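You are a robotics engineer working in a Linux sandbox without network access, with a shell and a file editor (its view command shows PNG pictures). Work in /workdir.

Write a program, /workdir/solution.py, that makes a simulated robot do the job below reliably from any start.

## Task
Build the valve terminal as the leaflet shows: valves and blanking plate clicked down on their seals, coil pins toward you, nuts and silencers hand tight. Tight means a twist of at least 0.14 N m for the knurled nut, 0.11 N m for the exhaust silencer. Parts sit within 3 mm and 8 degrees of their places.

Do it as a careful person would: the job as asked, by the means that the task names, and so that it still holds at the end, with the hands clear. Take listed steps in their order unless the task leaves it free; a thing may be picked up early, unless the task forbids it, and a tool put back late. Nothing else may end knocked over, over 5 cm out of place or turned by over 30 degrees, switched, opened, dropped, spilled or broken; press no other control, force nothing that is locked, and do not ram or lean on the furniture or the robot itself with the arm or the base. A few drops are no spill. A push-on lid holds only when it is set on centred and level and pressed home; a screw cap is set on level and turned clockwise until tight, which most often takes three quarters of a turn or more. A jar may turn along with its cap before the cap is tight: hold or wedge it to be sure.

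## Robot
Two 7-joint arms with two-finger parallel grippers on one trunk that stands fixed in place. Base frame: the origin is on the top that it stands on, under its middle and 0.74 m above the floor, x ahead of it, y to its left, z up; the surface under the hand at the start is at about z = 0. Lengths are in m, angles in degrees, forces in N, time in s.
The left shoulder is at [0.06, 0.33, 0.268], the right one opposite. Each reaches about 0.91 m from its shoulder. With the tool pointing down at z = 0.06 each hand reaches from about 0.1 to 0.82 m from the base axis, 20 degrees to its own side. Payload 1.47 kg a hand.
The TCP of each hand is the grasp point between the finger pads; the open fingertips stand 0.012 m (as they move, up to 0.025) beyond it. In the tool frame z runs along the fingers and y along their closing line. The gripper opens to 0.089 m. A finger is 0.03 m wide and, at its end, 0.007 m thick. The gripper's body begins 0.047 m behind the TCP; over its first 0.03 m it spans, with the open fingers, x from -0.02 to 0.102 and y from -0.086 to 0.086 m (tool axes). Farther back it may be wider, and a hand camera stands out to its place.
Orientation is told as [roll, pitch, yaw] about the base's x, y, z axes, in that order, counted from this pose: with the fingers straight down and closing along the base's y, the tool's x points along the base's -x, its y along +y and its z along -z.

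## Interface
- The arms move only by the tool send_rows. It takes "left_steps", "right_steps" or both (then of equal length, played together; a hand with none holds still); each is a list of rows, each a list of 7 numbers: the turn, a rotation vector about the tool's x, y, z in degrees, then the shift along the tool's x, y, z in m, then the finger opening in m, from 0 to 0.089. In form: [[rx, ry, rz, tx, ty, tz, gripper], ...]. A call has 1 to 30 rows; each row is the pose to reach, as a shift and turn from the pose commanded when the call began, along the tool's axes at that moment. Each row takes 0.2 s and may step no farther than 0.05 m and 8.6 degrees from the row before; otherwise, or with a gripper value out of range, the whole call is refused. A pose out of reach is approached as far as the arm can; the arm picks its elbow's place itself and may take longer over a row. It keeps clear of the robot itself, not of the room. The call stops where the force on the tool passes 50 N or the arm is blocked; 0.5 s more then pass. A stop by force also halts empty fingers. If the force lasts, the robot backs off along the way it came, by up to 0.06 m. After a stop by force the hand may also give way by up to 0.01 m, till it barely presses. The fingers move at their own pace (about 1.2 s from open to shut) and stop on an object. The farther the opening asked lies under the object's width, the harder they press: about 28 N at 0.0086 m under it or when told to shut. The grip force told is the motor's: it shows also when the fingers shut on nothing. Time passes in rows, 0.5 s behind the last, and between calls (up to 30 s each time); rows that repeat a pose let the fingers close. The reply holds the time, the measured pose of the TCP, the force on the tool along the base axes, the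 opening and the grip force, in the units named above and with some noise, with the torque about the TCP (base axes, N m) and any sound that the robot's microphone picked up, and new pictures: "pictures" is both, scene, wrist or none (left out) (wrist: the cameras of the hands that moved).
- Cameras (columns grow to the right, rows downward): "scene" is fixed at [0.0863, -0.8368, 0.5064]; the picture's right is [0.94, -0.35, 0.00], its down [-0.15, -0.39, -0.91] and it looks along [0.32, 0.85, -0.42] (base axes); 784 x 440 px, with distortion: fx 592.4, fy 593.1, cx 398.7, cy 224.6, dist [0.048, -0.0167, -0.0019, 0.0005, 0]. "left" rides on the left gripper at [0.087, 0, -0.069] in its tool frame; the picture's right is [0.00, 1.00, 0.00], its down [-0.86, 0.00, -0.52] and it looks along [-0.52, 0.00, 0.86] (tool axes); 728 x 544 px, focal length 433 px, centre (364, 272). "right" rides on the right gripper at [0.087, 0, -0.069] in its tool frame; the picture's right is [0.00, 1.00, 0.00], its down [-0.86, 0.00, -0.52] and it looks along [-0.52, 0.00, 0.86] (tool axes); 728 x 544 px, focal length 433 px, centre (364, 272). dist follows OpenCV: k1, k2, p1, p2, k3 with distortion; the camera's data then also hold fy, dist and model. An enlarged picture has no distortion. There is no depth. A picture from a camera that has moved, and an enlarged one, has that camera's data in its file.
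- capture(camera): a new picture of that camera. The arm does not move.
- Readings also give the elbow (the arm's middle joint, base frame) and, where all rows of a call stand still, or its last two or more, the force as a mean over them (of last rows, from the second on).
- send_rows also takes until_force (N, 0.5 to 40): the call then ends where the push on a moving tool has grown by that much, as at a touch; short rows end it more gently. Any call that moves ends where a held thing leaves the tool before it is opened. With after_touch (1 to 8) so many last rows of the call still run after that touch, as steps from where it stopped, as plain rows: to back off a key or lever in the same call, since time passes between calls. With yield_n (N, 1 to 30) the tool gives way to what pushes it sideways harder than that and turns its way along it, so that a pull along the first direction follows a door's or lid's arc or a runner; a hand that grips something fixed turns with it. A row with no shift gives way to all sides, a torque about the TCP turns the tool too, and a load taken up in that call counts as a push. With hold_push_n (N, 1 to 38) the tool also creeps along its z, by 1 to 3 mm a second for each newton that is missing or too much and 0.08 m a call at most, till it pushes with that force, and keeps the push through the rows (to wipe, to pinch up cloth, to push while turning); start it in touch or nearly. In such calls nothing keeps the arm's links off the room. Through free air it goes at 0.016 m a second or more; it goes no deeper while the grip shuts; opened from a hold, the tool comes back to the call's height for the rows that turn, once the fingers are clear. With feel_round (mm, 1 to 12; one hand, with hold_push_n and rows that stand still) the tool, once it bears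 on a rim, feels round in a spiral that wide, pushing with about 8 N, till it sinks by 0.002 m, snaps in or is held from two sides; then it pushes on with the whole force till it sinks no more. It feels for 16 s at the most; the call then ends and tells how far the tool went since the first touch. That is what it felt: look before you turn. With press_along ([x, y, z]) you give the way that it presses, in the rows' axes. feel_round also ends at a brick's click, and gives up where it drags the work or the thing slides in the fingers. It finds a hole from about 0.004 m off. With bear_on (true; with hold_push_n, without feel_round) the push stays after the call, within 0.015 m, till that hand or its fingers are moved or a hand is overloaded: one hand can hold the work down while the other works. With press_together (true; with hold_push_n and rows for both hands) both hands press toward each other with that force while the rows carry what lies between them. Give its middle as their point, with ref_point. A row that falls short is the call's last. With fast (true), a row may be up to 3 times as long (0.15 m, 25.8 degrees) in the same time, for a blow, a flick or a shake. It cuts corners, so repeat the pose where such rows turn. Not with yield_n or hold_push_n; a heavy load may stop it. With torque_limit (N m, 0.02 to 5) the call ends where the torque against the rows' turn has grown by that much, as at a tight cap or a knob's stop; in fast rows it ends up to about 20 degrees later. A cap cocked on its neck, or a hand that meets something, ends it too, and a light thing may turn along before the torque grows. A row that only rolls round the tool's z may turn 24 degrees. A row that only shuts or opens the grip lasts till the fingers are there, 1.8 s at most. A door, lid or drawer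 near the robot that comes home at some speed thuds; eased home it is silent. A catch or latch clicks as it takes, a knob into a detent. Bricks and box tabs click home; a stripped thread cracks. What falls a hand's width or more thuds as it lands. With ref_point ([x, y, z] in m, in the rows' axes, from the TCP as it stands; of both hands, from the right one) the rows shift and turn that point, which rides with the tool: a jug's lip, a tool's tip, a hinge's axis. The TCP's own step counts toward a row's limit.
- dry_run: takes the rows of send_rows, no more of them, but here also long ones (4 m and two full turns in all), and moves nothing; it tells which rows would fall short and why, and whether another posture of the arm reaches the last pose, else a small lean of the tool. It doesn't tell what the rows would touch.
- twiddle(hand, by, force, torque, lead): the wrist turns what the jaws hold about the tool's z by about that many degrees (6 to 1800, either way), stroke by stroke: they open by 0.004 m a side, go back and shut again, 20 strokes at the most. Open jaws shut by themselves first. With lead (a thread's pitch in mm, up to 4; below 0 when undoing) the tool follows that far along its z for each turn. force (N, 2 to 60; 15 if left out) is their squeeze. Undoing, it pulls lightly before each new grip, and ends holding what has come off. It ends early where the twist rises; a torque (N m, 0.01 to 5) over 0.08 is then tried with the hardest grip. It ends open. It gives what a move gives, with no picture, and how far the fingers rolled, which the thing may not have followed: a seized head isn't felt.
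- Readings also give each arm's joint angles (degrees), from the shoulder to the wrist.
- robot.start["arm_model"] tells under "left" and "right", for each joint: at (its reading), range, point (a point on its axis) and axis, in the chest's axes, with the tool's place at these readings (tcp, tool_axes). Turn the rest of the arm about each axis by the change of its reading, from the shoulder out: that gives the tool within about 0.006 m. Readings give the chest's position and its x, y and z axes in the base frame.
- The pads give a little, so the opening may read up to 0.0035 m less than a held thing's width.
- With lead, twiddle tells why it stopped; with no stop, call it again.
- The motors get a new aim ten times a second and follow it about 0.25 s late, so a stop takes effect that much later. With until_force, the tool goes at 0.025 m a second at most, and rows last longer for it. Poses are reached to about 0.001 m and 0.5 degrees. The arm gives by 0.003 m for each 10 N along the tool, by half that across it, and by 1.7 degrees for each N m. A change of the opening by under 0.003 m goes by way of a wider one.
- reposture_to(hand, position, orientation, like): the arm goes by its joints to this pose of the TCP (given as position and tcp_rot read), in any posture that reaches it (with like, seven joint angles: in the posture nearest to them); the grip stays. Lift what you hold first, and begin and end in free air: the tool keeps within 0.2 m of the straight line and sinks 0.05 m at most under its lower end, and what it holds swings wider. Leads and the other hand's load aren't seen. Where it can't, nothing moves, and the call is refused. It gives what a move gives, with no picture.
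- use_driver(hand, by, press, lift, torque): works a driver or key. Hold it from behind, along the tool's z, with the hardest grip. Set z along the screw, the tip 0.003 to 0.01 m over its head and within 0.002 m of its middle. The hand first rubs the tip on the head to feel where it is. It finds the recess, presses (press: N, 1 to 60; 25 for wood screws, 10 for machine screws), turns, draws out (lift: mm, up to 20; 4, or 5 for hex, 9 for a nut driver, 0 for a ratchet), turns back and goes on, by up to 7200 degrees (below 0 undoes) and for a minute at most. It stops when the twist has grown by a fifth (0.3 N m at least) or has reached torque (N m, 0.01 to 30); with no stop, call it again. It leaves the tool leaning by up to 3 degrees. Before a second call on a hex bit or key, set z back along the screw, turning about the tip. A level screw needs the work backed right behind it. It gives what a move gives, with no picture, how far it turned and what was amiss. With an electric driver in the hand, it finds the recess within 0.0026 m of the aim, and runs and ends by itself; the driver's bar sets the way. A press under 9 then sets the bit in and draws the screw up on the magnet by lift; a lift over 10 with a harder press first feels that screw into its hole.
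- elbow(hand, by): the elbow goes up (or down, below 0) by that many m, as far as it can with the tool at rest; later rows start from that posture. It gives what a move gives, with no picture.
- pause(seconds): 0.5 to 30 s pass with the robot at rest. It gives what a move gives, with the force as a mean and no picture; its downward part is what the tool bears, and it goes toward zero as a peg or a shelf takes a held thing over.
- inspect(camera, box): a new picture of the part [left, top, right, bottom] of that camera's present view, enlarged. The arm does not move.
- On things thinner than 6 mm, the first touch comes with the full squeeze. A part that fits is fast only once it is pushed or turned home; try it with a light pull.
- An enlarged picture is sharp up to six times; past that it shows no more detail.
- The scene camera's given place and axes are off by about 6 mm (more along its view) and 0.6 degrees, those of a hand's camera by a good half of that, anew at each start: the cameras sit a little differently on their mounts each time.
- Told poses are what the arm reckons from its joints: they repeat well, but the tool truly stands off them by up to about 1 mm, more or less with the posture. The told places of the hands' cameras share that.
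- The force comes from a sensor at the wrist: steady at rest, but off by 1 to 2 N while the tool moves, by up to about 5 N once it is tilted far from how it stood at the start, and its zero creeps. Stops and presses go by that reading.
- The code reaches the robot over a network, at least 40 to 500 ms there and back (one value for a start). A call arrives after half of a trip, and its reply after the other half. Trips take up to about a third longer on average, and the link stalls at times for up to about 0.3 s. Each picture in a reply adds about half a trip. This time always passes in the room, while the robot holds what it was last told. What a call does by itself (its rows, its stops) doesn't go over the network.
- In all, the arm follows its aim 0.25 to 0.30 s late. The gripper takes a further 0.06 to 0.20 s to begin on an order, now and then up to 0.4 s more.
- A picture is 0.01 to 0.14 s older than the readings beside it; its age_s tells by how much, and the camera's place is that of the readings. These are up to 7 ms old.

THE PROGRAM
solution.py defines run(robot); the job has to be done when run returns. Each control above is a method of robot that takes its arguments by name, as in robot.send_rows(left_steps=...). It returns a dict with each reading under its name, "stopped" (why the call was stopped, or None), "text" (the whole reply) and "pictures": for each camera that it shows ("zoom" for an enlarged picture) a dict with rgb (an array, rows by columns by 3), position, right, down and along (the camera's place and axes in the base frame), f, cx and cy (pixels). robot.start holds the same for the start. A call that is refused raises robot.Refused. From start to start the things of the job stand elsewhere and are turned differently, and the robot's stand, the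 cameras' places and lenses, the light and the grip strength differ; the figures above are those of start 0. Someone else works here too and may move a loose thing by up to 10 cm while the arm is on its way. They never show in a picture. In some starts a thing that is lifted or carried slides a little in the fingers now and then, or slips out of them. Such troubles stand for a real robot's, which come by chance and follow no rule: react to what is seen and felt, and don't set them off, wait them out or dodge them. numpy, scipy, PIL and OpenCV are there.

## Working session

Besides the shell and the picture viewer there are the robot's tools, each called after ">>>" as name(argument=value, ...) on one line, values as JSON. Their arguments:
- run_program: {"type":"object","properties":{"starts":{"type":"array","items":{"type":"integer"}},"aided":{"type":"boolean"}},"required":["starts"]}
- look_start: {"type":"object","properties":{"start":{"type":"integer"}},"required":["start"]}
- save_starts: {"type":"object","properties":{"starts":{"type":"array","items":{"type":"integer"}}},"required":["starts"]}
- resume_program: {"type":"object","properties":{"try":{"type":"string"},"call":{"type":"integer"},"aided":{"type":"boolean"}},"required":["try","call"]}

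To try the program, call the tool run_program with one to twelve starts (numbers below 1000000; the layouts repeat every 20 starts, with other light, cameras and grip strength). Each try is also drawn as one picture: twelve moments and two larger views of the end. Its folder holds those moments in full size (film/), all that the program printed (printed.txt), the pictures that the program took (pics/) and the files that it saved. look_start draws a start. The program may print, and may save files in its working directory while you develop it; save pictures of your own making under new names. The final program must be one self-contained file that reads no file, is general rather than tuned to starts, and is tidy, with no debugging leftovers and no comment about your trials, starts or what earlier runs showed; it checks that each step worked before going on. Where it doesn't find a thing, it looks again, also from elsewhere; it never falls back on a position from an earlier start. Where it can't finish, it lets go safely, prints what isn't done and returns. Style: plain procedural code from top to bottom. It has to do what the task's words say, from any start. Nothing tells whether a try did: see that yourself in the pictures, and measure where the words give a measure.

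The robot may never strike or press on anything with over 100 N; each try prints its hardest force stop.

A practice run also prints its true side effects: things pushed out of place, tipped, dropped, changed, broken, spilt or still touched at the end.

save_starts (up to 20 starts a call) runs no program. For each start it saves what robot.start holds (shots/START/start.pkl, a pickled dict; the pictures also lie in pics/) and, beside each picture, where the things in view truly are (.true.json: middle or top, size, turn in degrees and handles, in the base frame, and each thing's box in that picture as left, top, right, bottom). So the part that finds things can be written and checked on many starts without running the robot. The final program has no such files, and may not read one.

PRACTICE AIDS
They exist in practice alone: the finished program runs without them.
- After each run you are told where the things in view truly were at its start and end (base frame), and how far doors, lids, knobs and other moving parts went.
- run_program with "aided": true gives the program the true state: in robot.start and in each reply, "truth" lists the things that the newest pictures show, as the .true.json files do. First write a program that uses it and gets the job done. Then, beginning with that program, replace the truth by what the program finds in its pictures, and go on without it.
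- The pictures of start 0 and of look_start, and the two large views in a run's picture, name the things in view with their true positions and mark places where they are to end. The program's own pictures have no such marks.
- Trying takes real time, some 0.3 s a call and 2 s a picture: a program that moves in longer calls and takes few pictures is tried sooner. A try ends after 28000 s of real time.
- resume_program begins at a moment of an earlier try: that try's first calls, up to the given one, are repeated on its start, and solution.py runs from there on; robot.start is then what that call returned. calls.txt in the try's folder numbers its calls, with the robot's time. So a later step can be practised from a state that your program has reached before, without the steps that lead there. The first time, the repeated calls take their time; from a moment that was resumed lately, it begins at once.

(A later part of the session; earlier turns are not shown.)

View /workdir/my/m0.png

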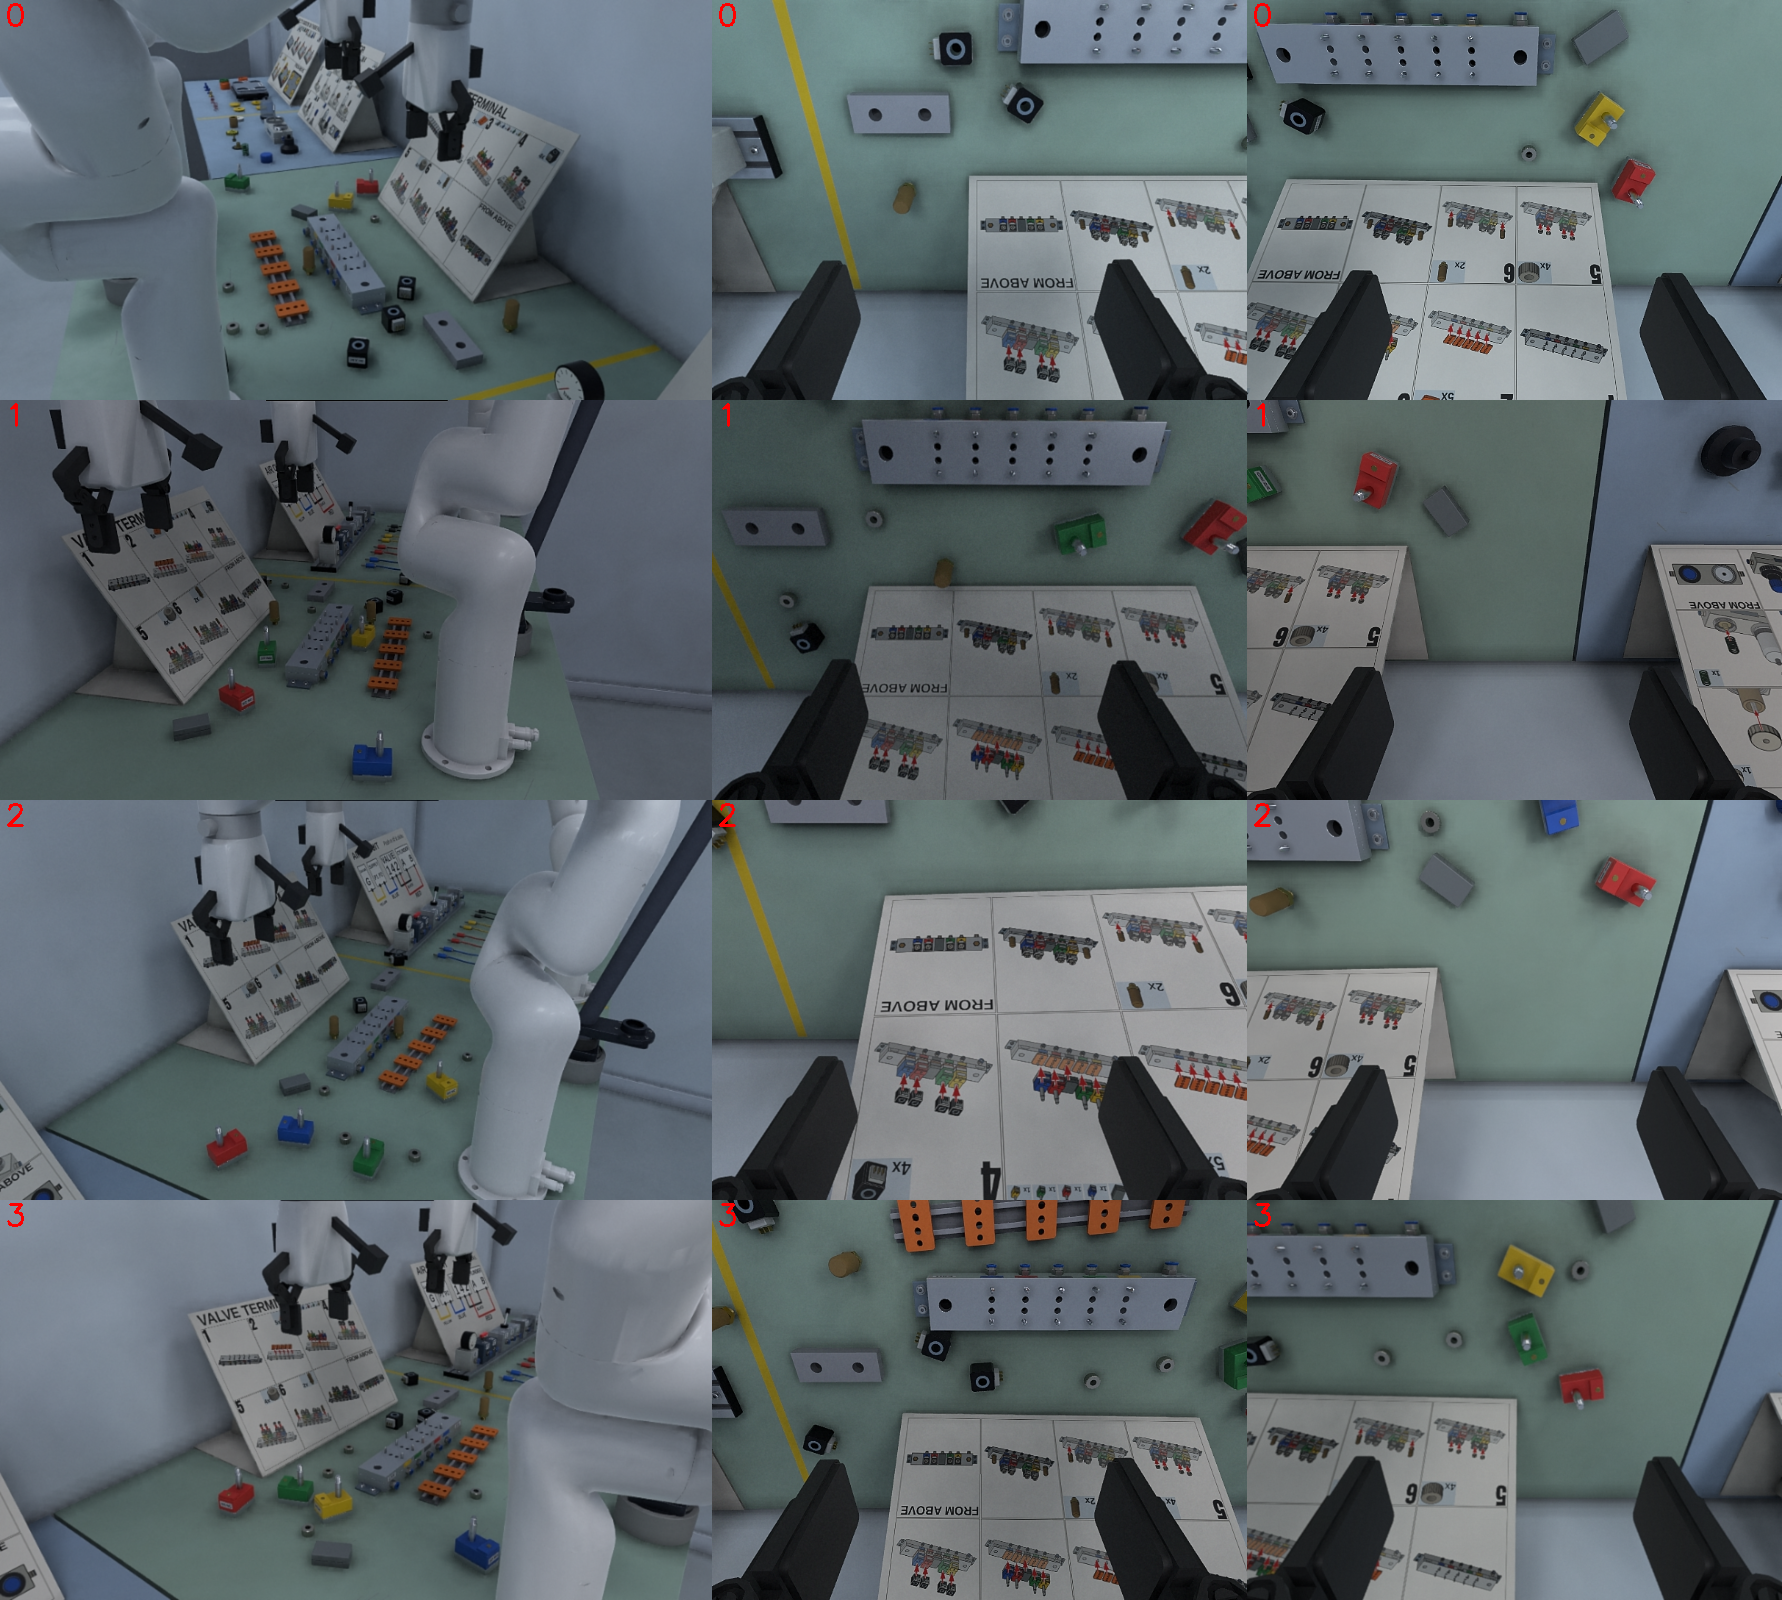

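View /workdir/my/m1.png

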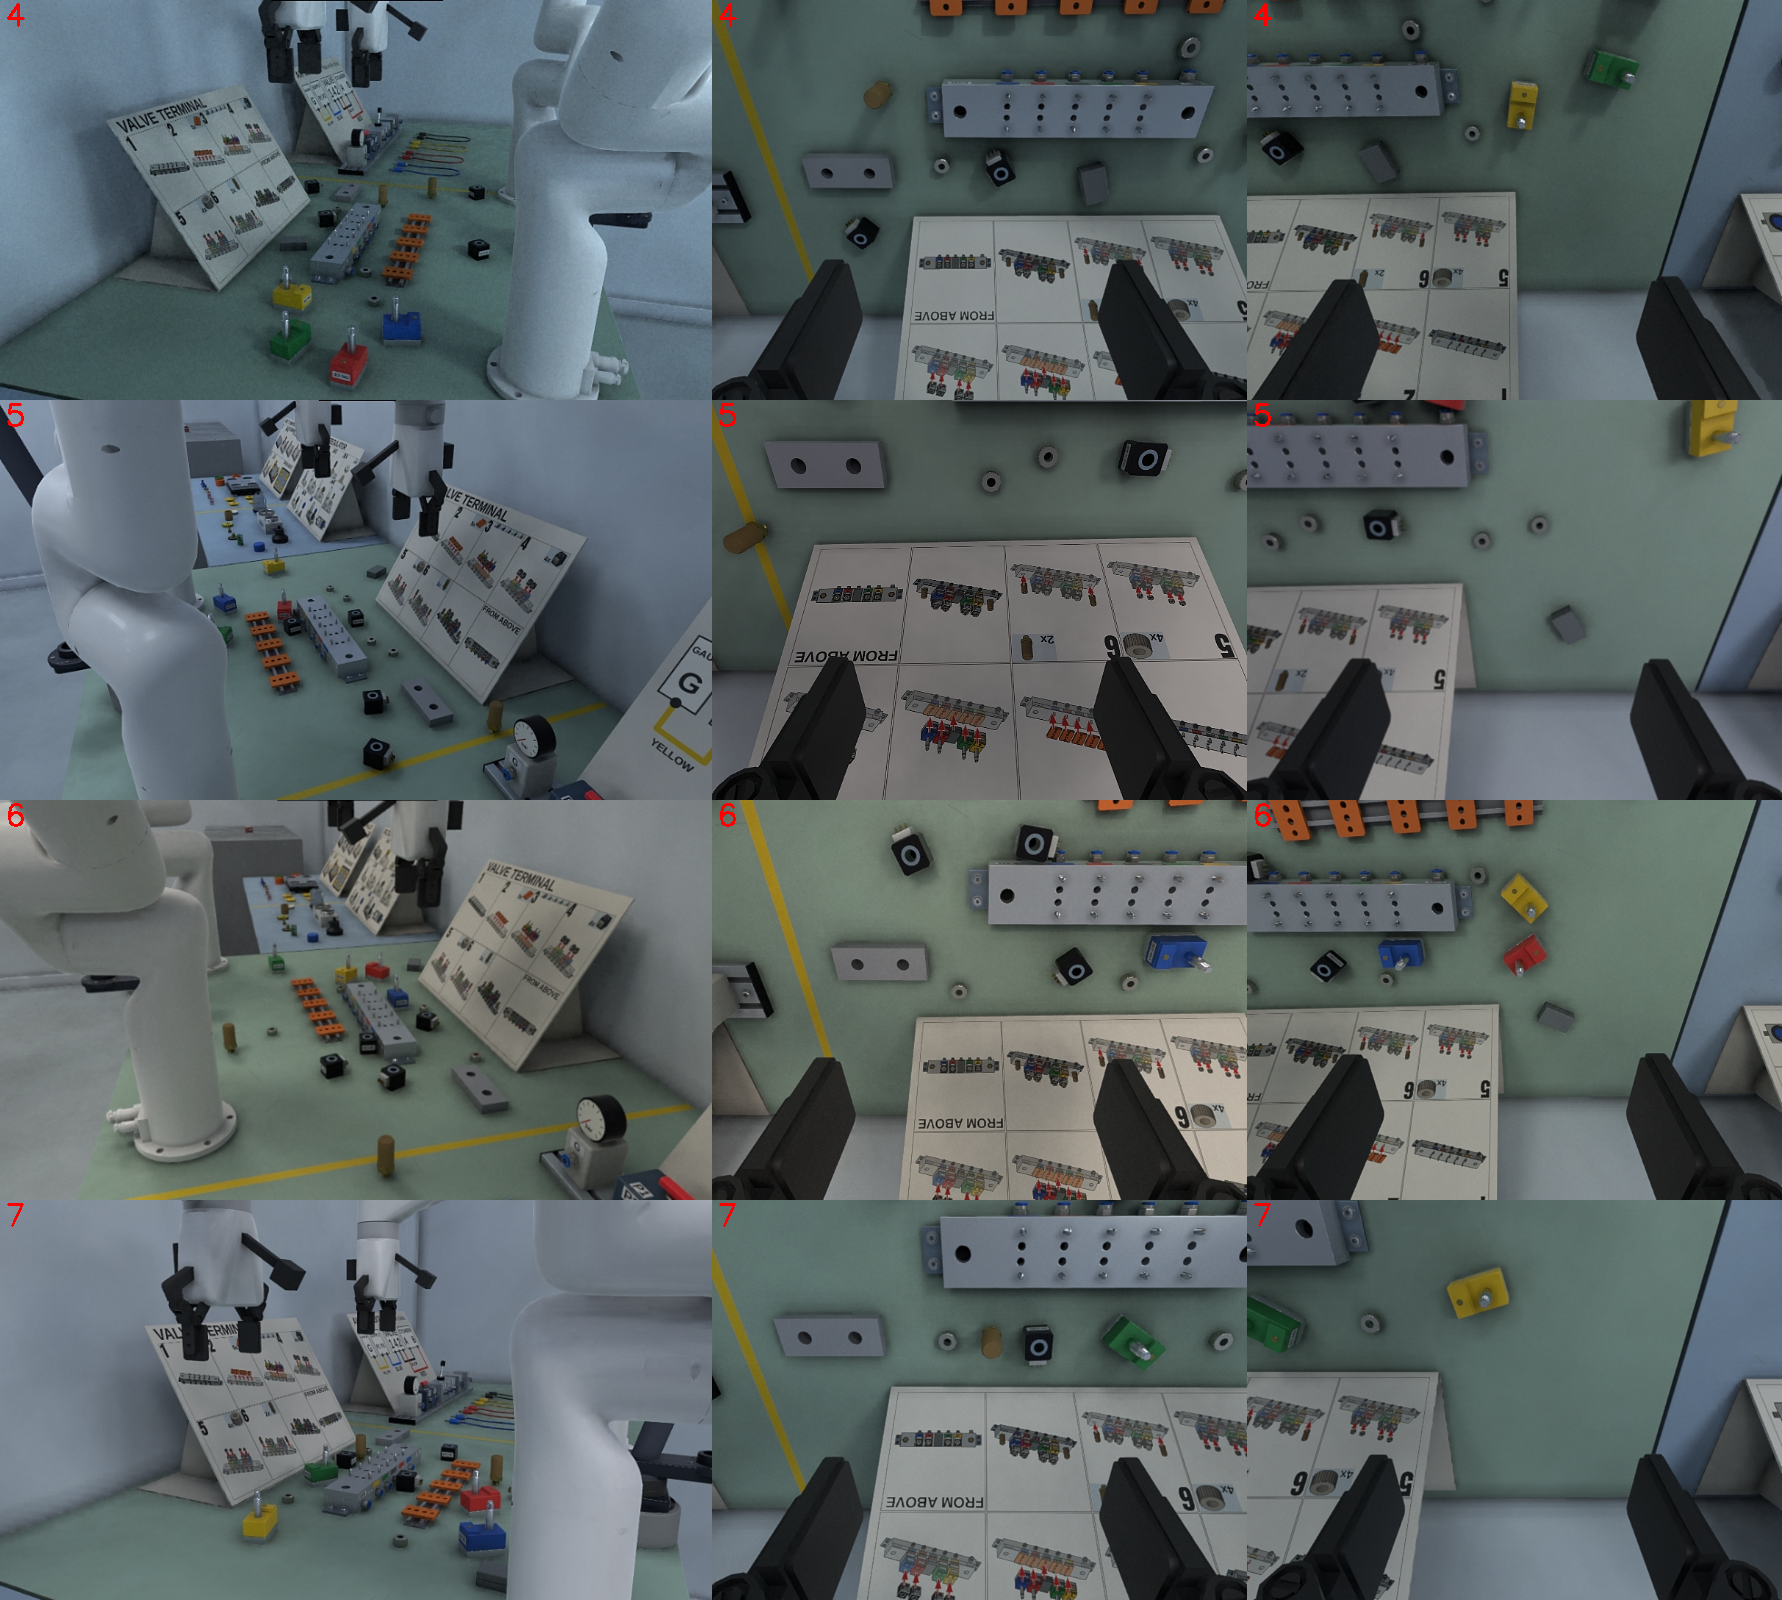

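View /workdir/my/m2.png

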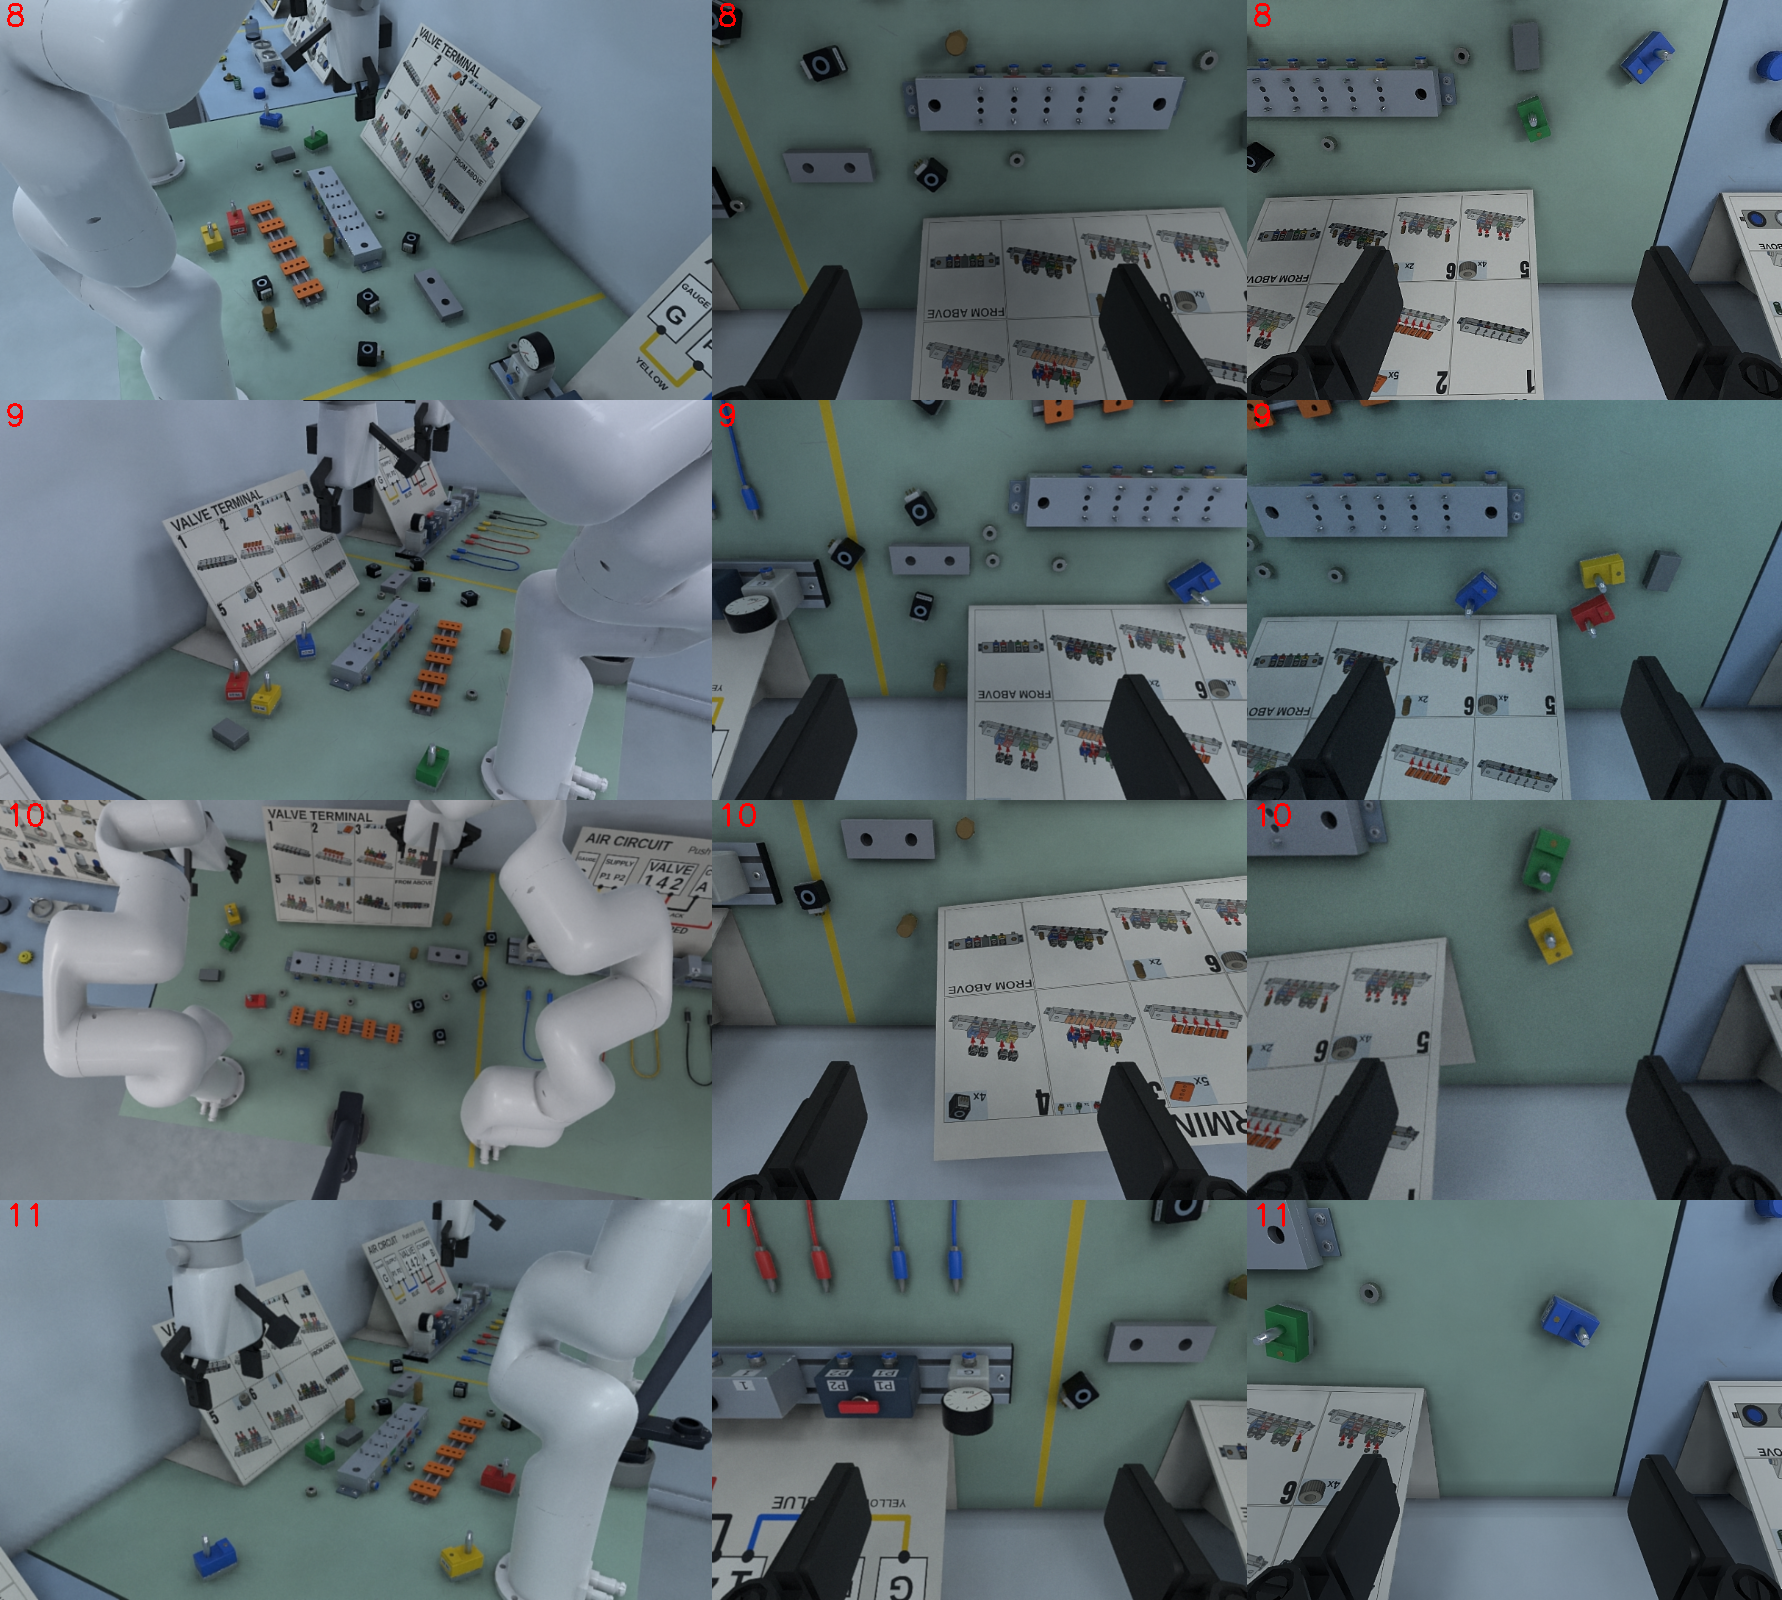

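View /workdir/my/m3.png

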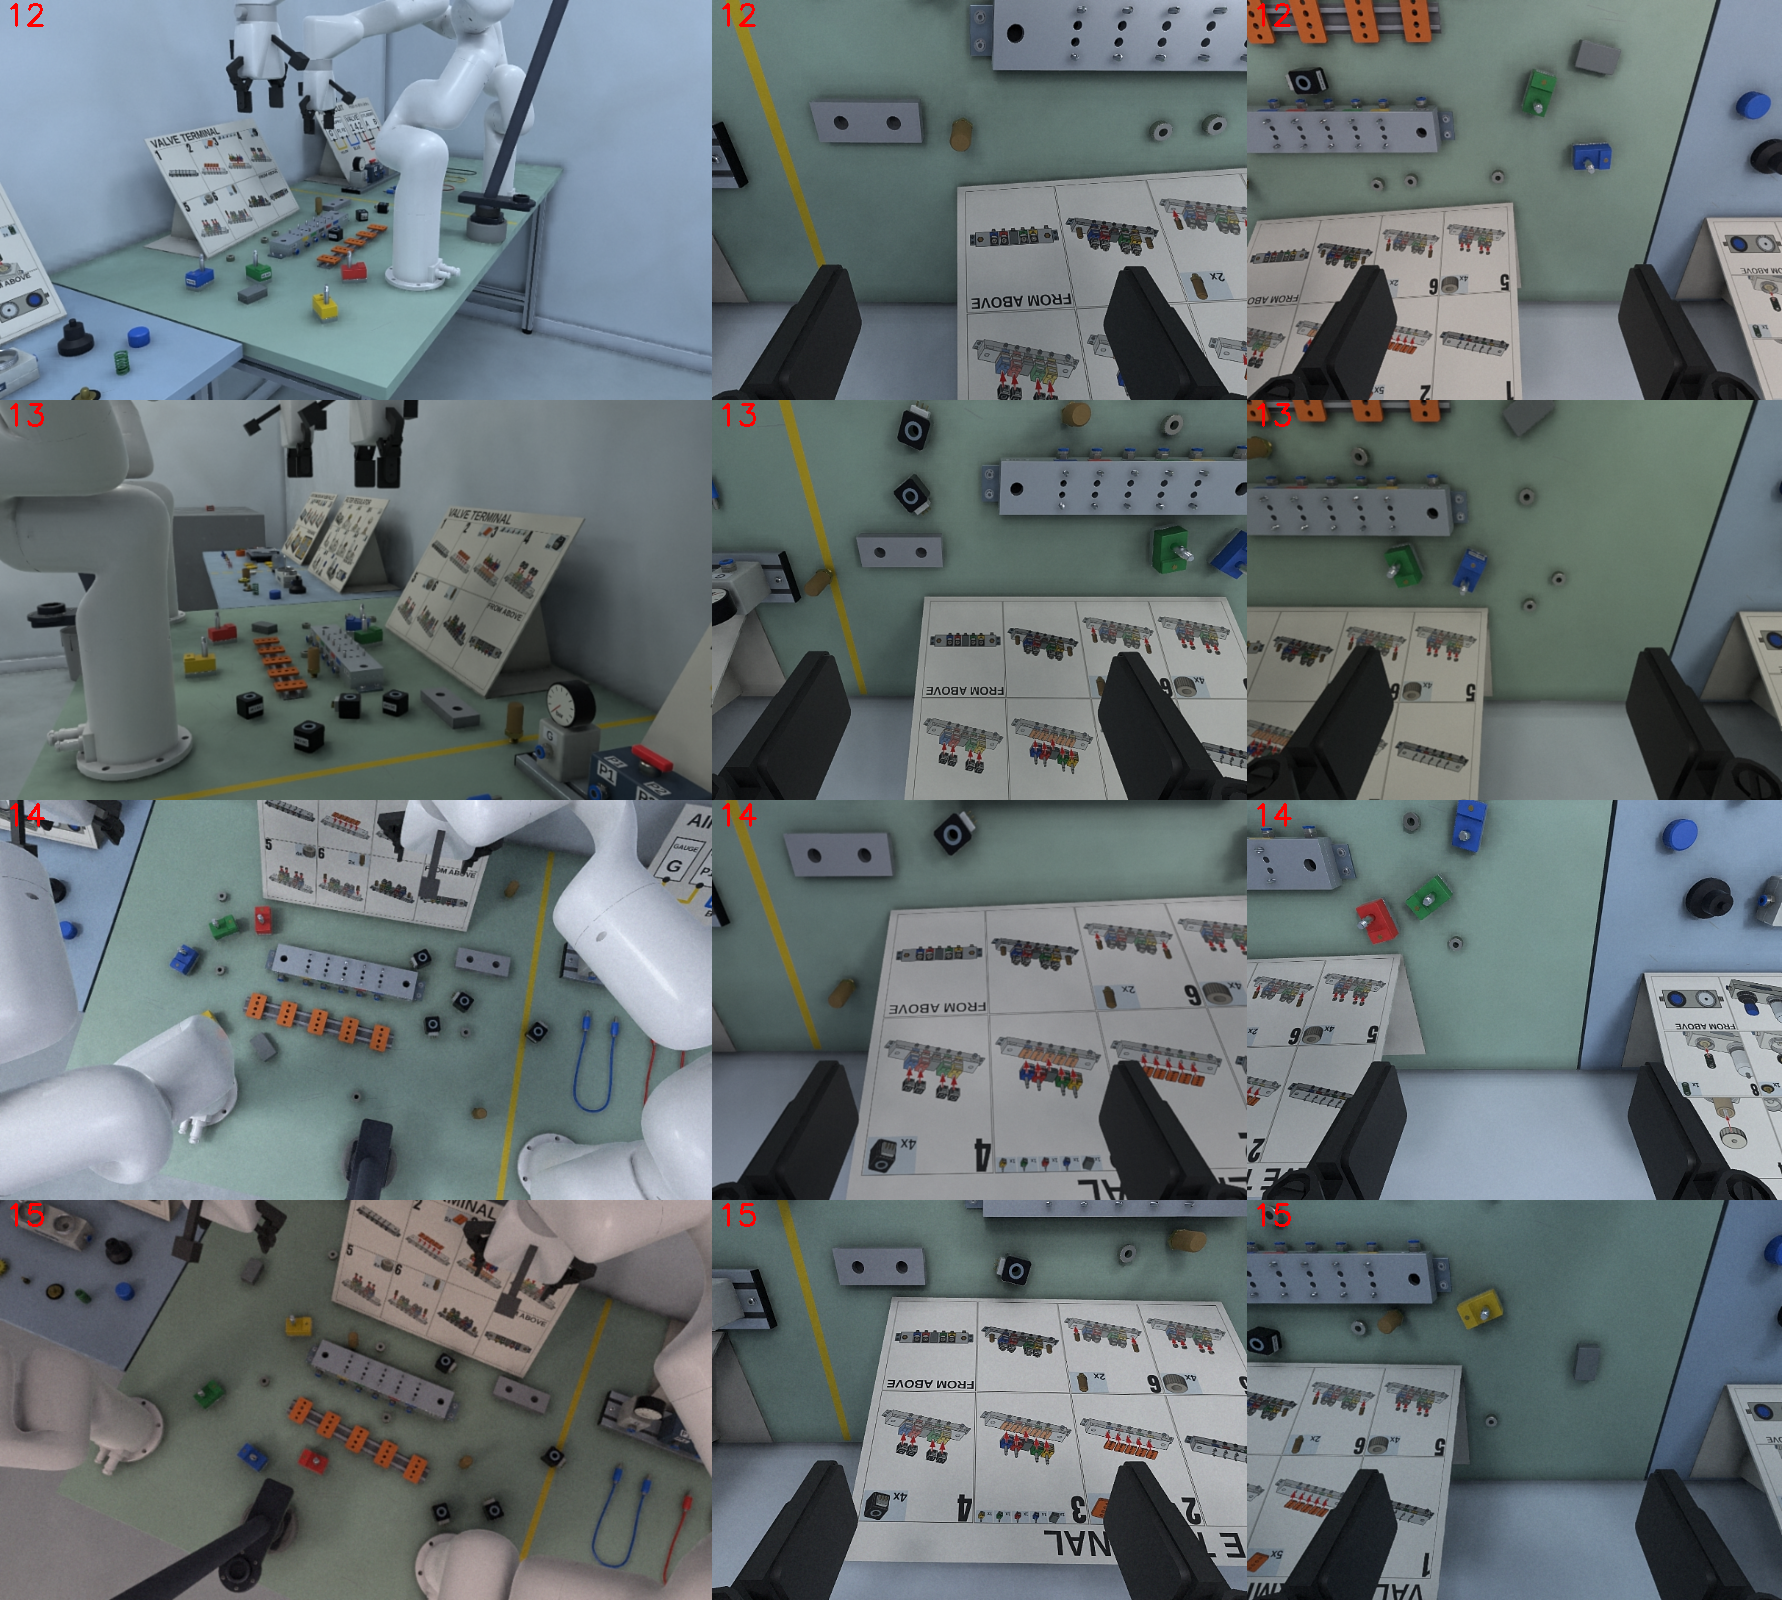

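```bash
cd /workdir; python3 -c "
import json,collections
keys=set()
for s in range(20):
    t=json.load(open(f'shots/{s}/pics/000_scene.true.json'))['things']
    d=collections.defaultdict(list)
    for x in t:
        keys|=set(x.keys())
        d[x['name']].append((round(x['centre'][0]*1000),round(x['centre'][1]*1000)))
        if x['tilt']: print('tilt',x)
    print(s,' '.join(k.split()[-1]+':'+str(v if k!='seal plate' else (v[0],v[-1])).replace(' ','') for k,v in sorted(d.items())))
print(keys)
"
```

```text
0 plate:[(323,176)] nut:[(137,-51),(130,-163),(456,106)] plate:((220,94),(220,-154)) coil:[(407,-164),(284,-281),(99,-237),(356,-233)] valve:[(407,185),(210,366),(489,241)]
1 plate:[(452,373)] nut:[(411,-81),(145,-8),(520,-213)] plate:((200,204),(207,-44)) coil:[(237,-178),(230,-304),(575,-200),(276,-111)] valve:[(265,53),(423,152),(415,300)]
2 plate:[(440,289)] nut:[(186,353),(296,367),(187,58),(385,277)] plate:((286,198),(268,-50)) coil:[(462,-24),(489,-309)] valve:[(199,185),(240,400),(438,476),(366,400)]
3 plate:[(331,336)] nut:[(394,314),(495,84),(238,84)] plate:((293,120),(314,-128)) coil:[(439,-119),(586,-293),(299,-284),(485,-58)] valve:[(394,256),(467,260),(528,328)]
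4 plate:[(487,65)] nut:[(447,194),(329,135),(463,-127)] plate:((274,134),(278,-114)) coil:[(462,-56),(170,-302),(152,10),(561,-243)] valve:[(410,258),(370,360),(284,386)]
5 plate:[(558,333)] nut:[(434,219),(413,18),(415,287)] plate:((220,194),(220,-54)) coil:[(278,125),(340,-170),(413,109),(299,-279)] valve:[(313,448),(132,130),(280,188)]
6 plate:[(562,197)] nut:[(357,90),(509,-253),(496,-48)] plate:((280,138),(294,-109)) coil:[(345,-176),(352,-293),(275,-237),(474,-123)] valve:[(381,146),(235,260),(455,148)]
7 plate:[(132,219)] nut:[(477,117),(268,177)] plate:((270,94),(270,-154)) coil:[(319,-214),(330,-17),(152,-49),(479,-78)] valve:[(444,232),(475,19),(202,25),(170,149)]
8 plate:[(339,272)] nut:[(276,250),(349,193),(464,-6)] plate:((242,97),(264,-150)) coil:[(310,-314),(350,-219),(192,-122),(480,-116)] valve:[(133,33),(424,284),(185,62)]
9 plate:[(473,462)] nut:[(434,-63),(479,33),(473,-58)] plate:((242,249),(284,5)) coil:[(545,-161),(282,-132),(399,-149),(460,-252)] valve:[(468,380),(179,386),(531,376)]
10 plate:[(326,418)] nut:[(359,-199),(154,201),(307,222)] plate:((251,172),(241,-76)) coil:[(320,-126),(404,-278),(248,-192),(536,-298)] valve:[(502,394),(425,385),(271,281)]
11 plate:[(471,121)] nut:[(183,91),(328,158),(254,-101)] plate:((275,216),(273,-32)) coil:[(342,-161),(463,-9),(204,-69),(529,-220)] valve:[(166,352),(483,212),(172,147)]
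12 plate:[(301,566)] nut:[(480,256),(467,440),(473,308)] plate:((260,351),(262,103)) coil:[(326,-59),(342,36),(328,203)] valve:[(140,562),(342,496),(169,399),(429,573)]
13 plate:[(283,155)] nut:[(330,-40),(533,163),(489,203)] plate:((270,44),(270,-204)) coil:[(201,-260),(262,-378),(401,-317),(331,-308)] valve:[(142,-73),(464,-9),(191,103)]
14 plate:[(165,242)] nut:[(448,402),(296,365),(110,47)] plate:((240,274),(228,27)) coil:[(305,-266),(333,-115),(271,-68),(399,-21)] valve:[(182,351),(380,377),(412,303)]
15 plate:[(456,263)] nut:[(275,-116),(248,135),(406,-49)] plate:((221,42),(203,-205)) coil:[(325,-437),(144,-280),(189,-363),(422,-184)] valve:[(378,118),(179,218),(139,-23)]
16 plate:[(407,148)] nut:[(393,-274),(505,-170),(203,-194)] plate:((272,29),(257,-218)) coil:[(172,-94),(334,-433),(335,-111),(376,-348)] valve:[(508,229),(312,115),(298,307)]
17 plate:[(463,539)] nut:[(235,503),(473,61),(465,217)] plate:((335,408),(276,167)) coil:[(299,69),(230,-55),(362,17)] valve:[(439,439),(624,495),(177,433),(324,520)]
18 plate:[(386,290)] nut:[(229,-22),(552,152),(349,-184)] plate:((284,74),(294,-174)) coil:[(173,-131),(337,-404),(563,-404),(375,-281)] valve:[(306,171),(422,135),(518,239)]
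19 plate:[(280,158)] nut:[(209,3),(547,204),(581,-320)] plate:((287,19),(276,-229)) coil:[(250,-342),(207,-84),(346,-250),(174,-151)] valve:[(215,74),(446,103),(376,130)]
{'yaw', 'centre', 'name', 'size', 'foot_top_z', 'tilt', 'box'}
```

```bash
cd /workdir; cat > my/base0.py <<'E'
import numpy as np, cv2, pickle, time
from scipy.spatial.transform import Rotation as Rot
R0=np.diag([-1.,1.,-1.])
def RR(yaw=0,pitch=0,roll=0):
    return Rot.from_euler('xyz',[roll,pitch,yaw],degrees=True).as_matrix()@R0
S={}
def pose(h,r=None):
    r=r or S['last']
    return np.array(r[h+'_position']),Rot.from_euler('xyz',r[h+'_tcp_rot'],degrees=True).as_matrix()@R0
def init(robot):
    S['robot']=robot;S['last']=robot.start;S['n']=0
    for h in('left','right'):
        S[h]=pose(h);S[h+'g']=min(0.089,robot.start[h+'_gripper_width'])
def move(h,p=None,R=None,g=None,step=0.04,ang=8,hold=0,show=False,**kw):
    p0,Ra=S[h]
    p=p0 if p is None else np.array(p,float);R=Ra if R is None else R
    g=S[h+'g'] if g is None else g
    rv=Rot.from_matrix(Ra.T@R).as_rotvec()
    n=int(max(1,np.ceil(np.linalg.norm(p-p0)/step),np.ceil(np.degrees(np.linalg.norm(rv))/ang)))
    P=[(p0+(p-p0)*i/n,Ra@Rot.from_rotvec(rv*i/n).as_matrix()) for i in range(1,n+1)]+[(p,R)]*hold
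    while P:
        pa,Rb=S[h]
        rows=[[*np.degrees(Rot.from_matrix(Rb.T@Q).as_rotvec()),*(Rb.T@(q-pa)),g] for q,Q in P[:30]]
        r=S['robot'].send_rows(**{h+'_steps':[[float(x) for x in w] for w in rows]},**kw)
        S['last']=r;S[h]=P[:30][-1];S[h+'g']=g;P=P[30:]
        if show: brief(h,r)
        if r['stopped']:
            print('STOP',r['stopped']);S[h]=pose(h);break
    return r
def brief(h,r):
    o='right' if h=='left' else 'left'
    print(' | '.join(l.replace(h+'_','') for l in r['text'].split('\n') if not l.startswith((o,'chest',h+'_elbow'))))
def snap(h,name,box=None):
    r=S['robot'].capture(camera=h) if box is None else S['robot'].inspect(camera=h,box=box)
    pic=dict(list(r['pictures'].values())[0])
    pic['tool']=pose(h,r if h+'_position' in r else None) if h!='scene' else None
    pic['joints']=(r if h+'_position' in r else S['last']).get(h+'_joint angles')
    pic['box']=box;pic['hand']=h
    pickle.dump(pic,open(name+'.pkl','wb'))
    return r,pic
E
cat > my/e1.py <<'E'
def run(robot):
    init(robot)
    t=time.time()
    move('left',[0.3,0.35,0.3],show=True)
    move('right',[0.42,-0.03,0.25],RR(0,-10),show=True)
    r,p=snap('right','a0');print(r['text'],r.keys())
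    for i,b in enumerate([[60,60,364,288],[364,60,668,288],[200,240,530,486]]):
        r,p=snap('right','a%d'%(i+1),b);print(r['text'],{k:(v if k!='rgb' else v.shape) for k,v in p.items()})
    move('right',[0.42,-0.03,0.33],RR(0,-25),show=True)
    snap('right','a4')
    snap('right','a5',[40,80,364,322]);snap('right','a6',[364,80,688,322])
    move('right',[0.27,-0.03,0.15],RR(0),show=True)
    snap('right','b0')
    snap('right','b1',[243,120,485,301])
    move('right',[0.35,-0.03,0.3],RR(0,25),show=True)
    snap('right','c0')
    move('right',[0.3,-0.3,0.3],RR(0,25),show=True)
    snap('right','c1')
    move('left',[0.35,0.25,0.3],RR(0,25),show=True)
    snap('left','c2')
    move('left',[0.38,0.19,0.13],RR(0,0),show=True)
    snap('left','d0')
    snap('left','d1',[243,120,485,301])
    print(time.time()-t)
E
cat my/base0.py my/e1.py > solution.py
```

```text
(no output)
```

>>> run_program(starts=[0], aided=true)

```text
start 0: the program ran to its end; ended at 22 s after 22 calls; force stops 0; side effects: none; picture: runs/002_start0/film.png
truly, at the start (base frame, m): seal plate middle [0.22, 0.094, 0.012], turned -90.0 degrees; solenoid coil middle [0.407, -0.164, 0.014], turned -32.0 degrees; seal plate middle [0.22, 0.032, 0.012], turned -90.0 degrees; solenoid coil middle [0.284, -0.281, 0.014], turned 153.0 degrees; seal plate middle [0.22, -0.03, 0.012], turned -90.0 degrees; seal plate middle [0.22, -0.092, 0.012], turned -90.0 degrees; solenoid coil middle [0.099, -0.237, 0.014], turned 2.0 degrees; seal plate middle [0.22, -0.154, 0.012], turned -90.0 degrees; solenoid coil middle [0.356, -0.233, 0.014], turned 1.0 degrees; switching valve middle [0.407, 0.185, 0.033], turned 59.0 degrees; knurled nut middle [0.137, -0.051, 0.006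], turned -52.0 degrees; switching valve middle [0.21, 0.366, 0.033], turned -127.0 degrees; knurled nut middle [0.13, -0.163, 0.006], turned -179.0 degrees; blanking plate middle [0.323, 0.176, 0.009], turned 35.0 degrees; switching valve middle [0.489, 0.241, 0.033], turned -108.0 degrees; knurled nut middle [0.456, 0.106, 0.006], turned 89.0 degrees
truly, at the end (base frame, m): seal plate middle [0.22, 0.094, 0.012], turned -90.0 degrees; solenoid coil middle [0.407, -0.164, 0.014], turned -32.0 degrees; seal plate middle [0.22, 0.032, 0.012], turned -90.0 degrees; solenoid coil middle [0.284, -0.281, 0.014], turned 153.0 degrees; seal plate middle [0.22, -0.03, 0.012], turned -90.0 degrees; seal plate middle [0.22, -0.092, 0.012], turned -90.0 degrees; solenoid coil middle [0.099, -0.237, 0.014], turned 2.0 degrees; seal plate middle [0.22, -0.154, 0.012], turned -90.0 degrees; solenoid coil middle [0.356, -0.233, 0.014], turned 1.0 degrees; switching valve middle [0.407, 0.185, 0.033], turned 59.0 degrees; knurled nut middle [0.137, -0.051, 0.006], turned -52.0 degrees; switching valve middle [0.21, 0.366, 0.033], turned -127.0 degrees; knurled nut middle [0.13, -0.163, 0.006], turned -179.0 degrees; blanking plate middle [0.323, 0.176, 0.009], turned 35.0 degrees; switching valve middle [0.489, 0.241, 0.033], turned -108.0 degrees; knurled nut middle [0.456, 0.106, 0.006], turned 89.0 degrees
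 cy of its own {'position': array([ 0.3226, -0.029 ,  0.3044]), 'right': array([5.1e-03, 1.0e+00, 5.0e-04]), 'down': array([ 0.7561, -0.0043,  0.6545]), 'along': array([ 0.6545, -0.0029, -0.7561]), 'f': 955.0, 'cx': 361.8, 'cy': 71.2, 'age_s': 0.022, 'rgb': (544, 728, 3), 'tool': (array([ 0.4194, -0.0295,  0.2503]), array([[-0.98569746,  0.00407876,  0.16847514],
       [ 0.00344075,  0.99998576, -0.00407876],
       [-0.16848938, -0.00344075, -0.98569746]])), 'joints': [89.8, -8.7, -44.8, 121.7, -15.4, 58.6, -127.5], 'box': [200, 240, 530, 486], 'hand': 'right'}
time_s: 7.6 | position: [0.4195, -0.0303, 0.3297] | tcp_rot: [-0.1, -25.1, 0.0] | contact_force: [-1.1, 0.0, 0.1] | moment: [0.01, -0.15, -0.01] | gripper_width: 0.0887 | gripper_force: 0.0 | joint angles: [88.2, -19.6, -35.0, 122.0, -35.4, 62.8, -113.2] | right joints allow a turn about the tool's z of: [300.0, -80.0]
time_s: 10.7 | position: [0.2694, -0.0302, 0.1495] | tcp_rot: [-0.2, -0.3, -0.3] | contact_force: [-0.2, 0.0, -0.2] | moment: [0.01, -0.02, 0.01] | gripper_width: 0.0887 | gripper_force: 0.0 | joint angles: [95.9, -17.7, -40.0, 144.7, -15.2, 50.1, -112.5] | right joints allow a turn about the tool's z of: [300.0, -100.0]
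time_s: 13.3 | position: [0.3497, -0.0297, 0.2994] | tcp_rot: [0.1, 24.8, 0.0] | contact_force: [0.7, 0.0, 0.1] | moment: [-0.01, 0.12, 0.0] | gripper_width: 0.0887 | gripper_force: 0.1 | joint angles: [95.1, 7.7, -61.9, 99.8, 20.0, 97.8, -148.8] | right joints allow a turn about the tool's z of: [360.0, -20.0]
time_s: 15.9 | position: [0.2998, -0.2998, 0.3002] | tcp_rot: [0.3, 24.8, 0.0] | contact_force: [1.5, 0.0, 0.7] | moment: [-0.02, 0.17, 0.01] | gripper_width: 0.0887 | gripper_force: 0.0 | joint angles: [74.1, -45.8, -49.3, 126.4, -17.5, 107.4, -141.4] | right joints allow a turn about the tool's z of: [360.0, -120.0]
time_s: 18.6 | position: [0.3501, 0.2505, 0.2999] | tcp_rot: [-0.1, 25.0, 0.0] | contact_force: [0.3, 0.4, 0.3] | moment: [-0.05, 0.01, 0.02] | gripper_width: 0.0887 | gripper_force: 0.0 | joint angles: [45.4, -16.0, -30.0, 118.1, -0.3, 99.8, -161.9] | left joints allow a turn about the tool's z of: [110.0, -340.0]
time_s: 21.0 | position: [0.3799, 0.1903, 0.1304] | tcp_rot: [-0.1, 0.0, -0.1] | contact_force: [0.1, 0.4, 0.5] | moment: [-0.07, 0.01, -0.01] | gripper_width: 0.0887 | gripper_force: 0.1 | joint angles: [45.8, -15.9, -22.5, 149.6, -8.4, 45.4, -150.1] | left joints allow a turn about the tool's z of: [60.0, -340.0]
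31.573611974716187
```

```bash
cd /workdir; ls -R runs/002_start0 | head -100 | tr '\n' ' '; cat runs/002_start0/calls.txt | cut -c1-200; head -c 3000 runs/002_start0/printed.txt; ls; ls pics
```

```text
runs/002_start0: a0.pkl a1.pkl a2.pkl a3.pkl a4.pkl a5.pkl a6.pkl b0.pkl b1.pkl c0.pkl c1.pkl c2.pkl calls.txt d0.pkl d1.pkl film film.png pics printed.txt solution.py  runs/002_start0/film: 00_0s.png 01_0s.png 02_5s.png 03_5s.png 04_11s.png 05_11s.png 06_16s.png 07_16s.png 08_21s.png 09_21s.png 10_22s.png 11_22s.png  runs/002_start0/pics: 000_left.json 000_left.png 000_right.json 000_right.png 000_scene.json 000_scene.png 003_right.json 003_right.png 004_zoom.json 004_zoom.png 006_zoom.json 006_zoom.png 007_zoom.json 007_zoom.png 009_right.json 009_right.png 010_zoom.json 010_zoom.png 011_zoom.json 011_zoom.png 014_right.json 014_right.png 015_zoom.json 015_zoom.png 017_right.json 017_right.png 020_right.json 020_right.png 022_left.json 022_left.png 025_left.json 025_left.png 026_zoom.json 026_zoom.png 1 2.9 s send_rows
2 4.7 s send_rows
3 4.9 s capture
4 5.3 s inspect
5 5.7 s inspect
6 6.1 s inspect
7 7.6 s send_rows
8 7.9 s capture
9 8.2 s inspect
10 8.6 s inspect
11 10.7 s send_rows
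12 11.0 s capture
13 11.4 s inspect
14 13.3 s send_rows
15 13.6 s capture
16 15.9 s send_rows
17 16.1 s capture
18 18.6 s send_rows
19 18.9 s capture
20 21.0 s send_rows
21 21.2 s capture
22 21.6 s inspect
time_s: 2.9 | position: [0.301, 0.3497, 0.3004] | tcp_rot: [0.0, 0.0, 0.0] | contact_force: [0.1, -0.1, 0.1] | moment: [0.0, 0.01, 0.0] | gripper_width: 0.0887 | gripper_force: 0.0 | joint angles: [33.6, -54.2, -23.9, 142.5, -19.3, 89.4, -160.7] | left joints allow a turn about the tool's z of: [90.0, -360.0]
time_s: 4.7 | position: [0.4194, -0.0295, 0.2503] | tcp_rot: [-0.2, -9.7, -0.2] | contact_force: [-0.6, 0.0, 0.3] | moment: [0.02, -0.09, 0.0] | gripper_width: 0.0887 | gripper_force: 0.2 | joint angles: [89.8, -8.7, -44.8, 121.7, -15.4, 58.6, -127.5] | right joints allow a turn about the tool's z of: [300.0, -80.0]
taken dict_keys(['stopped', 'text', 'taken', 'truth', 'pictures'])
2.39 times; it has an f, cx and cy of its own {'position': array([ 0.3226, -0.029 ,  0.3043]), 'right': array([5.e-03, 1.e+00, 3.e-04]), 'down': array([ 0.7561, -0.0041,  0.6545]), 'along': array([ 0.6545, -0.0031, -0.7561]), 'f': 1032.9, 'cx': 726.7, 'cy': 505.8, 'age_s': 0.053, 'rgb': (544, 728, 3), 'tool': (array([ 0.4194, -0.0295,  0.2503]), array([[-0.98569746,  0.00407876,  0.16847514],
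       [ 0.00344075,  0.99998576, -0.00407876],
       [-0.16848938, -0.00344075, -0.98569746]])), 'joints': [89.8, -8.7, -44.8, 121.7, -15.4, 58.6, -127.5], 'box': [60, 60, 364, 288], 'hand': 'right'}
2.39 times; it has an f, cx and cy of its own {'position': array([ 0.3226, -0.029 ,  0.3043]), 'right': array([5.e-03, 1.e+00, 5.e-04]), 'down': array([ 0.7561, -0.0043,  0.6545]), 'along': array([ 0.6545, -0.0029, -0.7561]), 'f': 1032.9, 'cx': 1.3, 'cy': 505.8, 'age_s': 0.032, 'rgb': (544, 728, 3), 'tool': (array([ 0.4194, -0.0295,  0.2503]), array([[-0.98569746,  0.00407876,  0.16847514],
       [ 0.00344075,  0.99998576, -0.00407876],
       [-0.16848938, -0.00344075, -0.98569746]])), 'joints': [89.8, -8.7, -44.8, 121.7, -15.4, 58.6, -127.5], 'box': [364, 60, 668, 288], 'hand': 'right'}
2.21 times; it has an f, cx and cy of its own {'position': array([ 0.3226, -0.029 ,  0.3044]), 'right': array([5.1e-03, 1.0e+00, 5.0e-04]), 'down': array([ 0.7561, -0.0043,  0.6545]), 'along': array([ 0.6545, -0.0029, -0.7561]), 'f': 955.0, 'cx': 361.8, 'cy': 71.2, 'age_s': 0.022, 'rgb': (544, 728, 3), 'tool': (array([ 0.4194, -0.0295,  0.2503]), array([[-0.98569746,  0.00407876,  0.16847514],
       [ 0.00344075,  0.99998576, -0.00407876],
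       [-0.16848938, -0.00344075, -0.98569746]])), 'joints': [89.8, -8.7, -44.8, 121.7, -15.4, 58.6, -127.5], 'box': [200, 240, 530, 486], 'hand': 'right'}
time_s: 7.6 | position: [0.4195, -0.0303, 0.3297] | tcp_rot: [-0.1, -25.1, 0.0] | contact_force: [-1.1, 0.0, 0.1] | moment: [0.01, -0.15, -0.01] | gripper_width: 0.0887 | gripper_force: 0.0 | joint angles: [88.2, -19.6, -35.0, 122.0, -35.4, 62.8, -113.2] | right joints allow a turn about the tool's z of: [300.0, -80.0]
time_s: 10.7 | position: [0.2694, -0.0302, 0.1495] | tcp_rot: [-0.2, -0.3, -0.3] | contact_force: [-0.2, 0.0, -0.2] | moment: [0.01, -0.02, 0.01] | gripper_width: 0.0887 | gripper_force: my
pics
runs
shots
solution.py
start0
```

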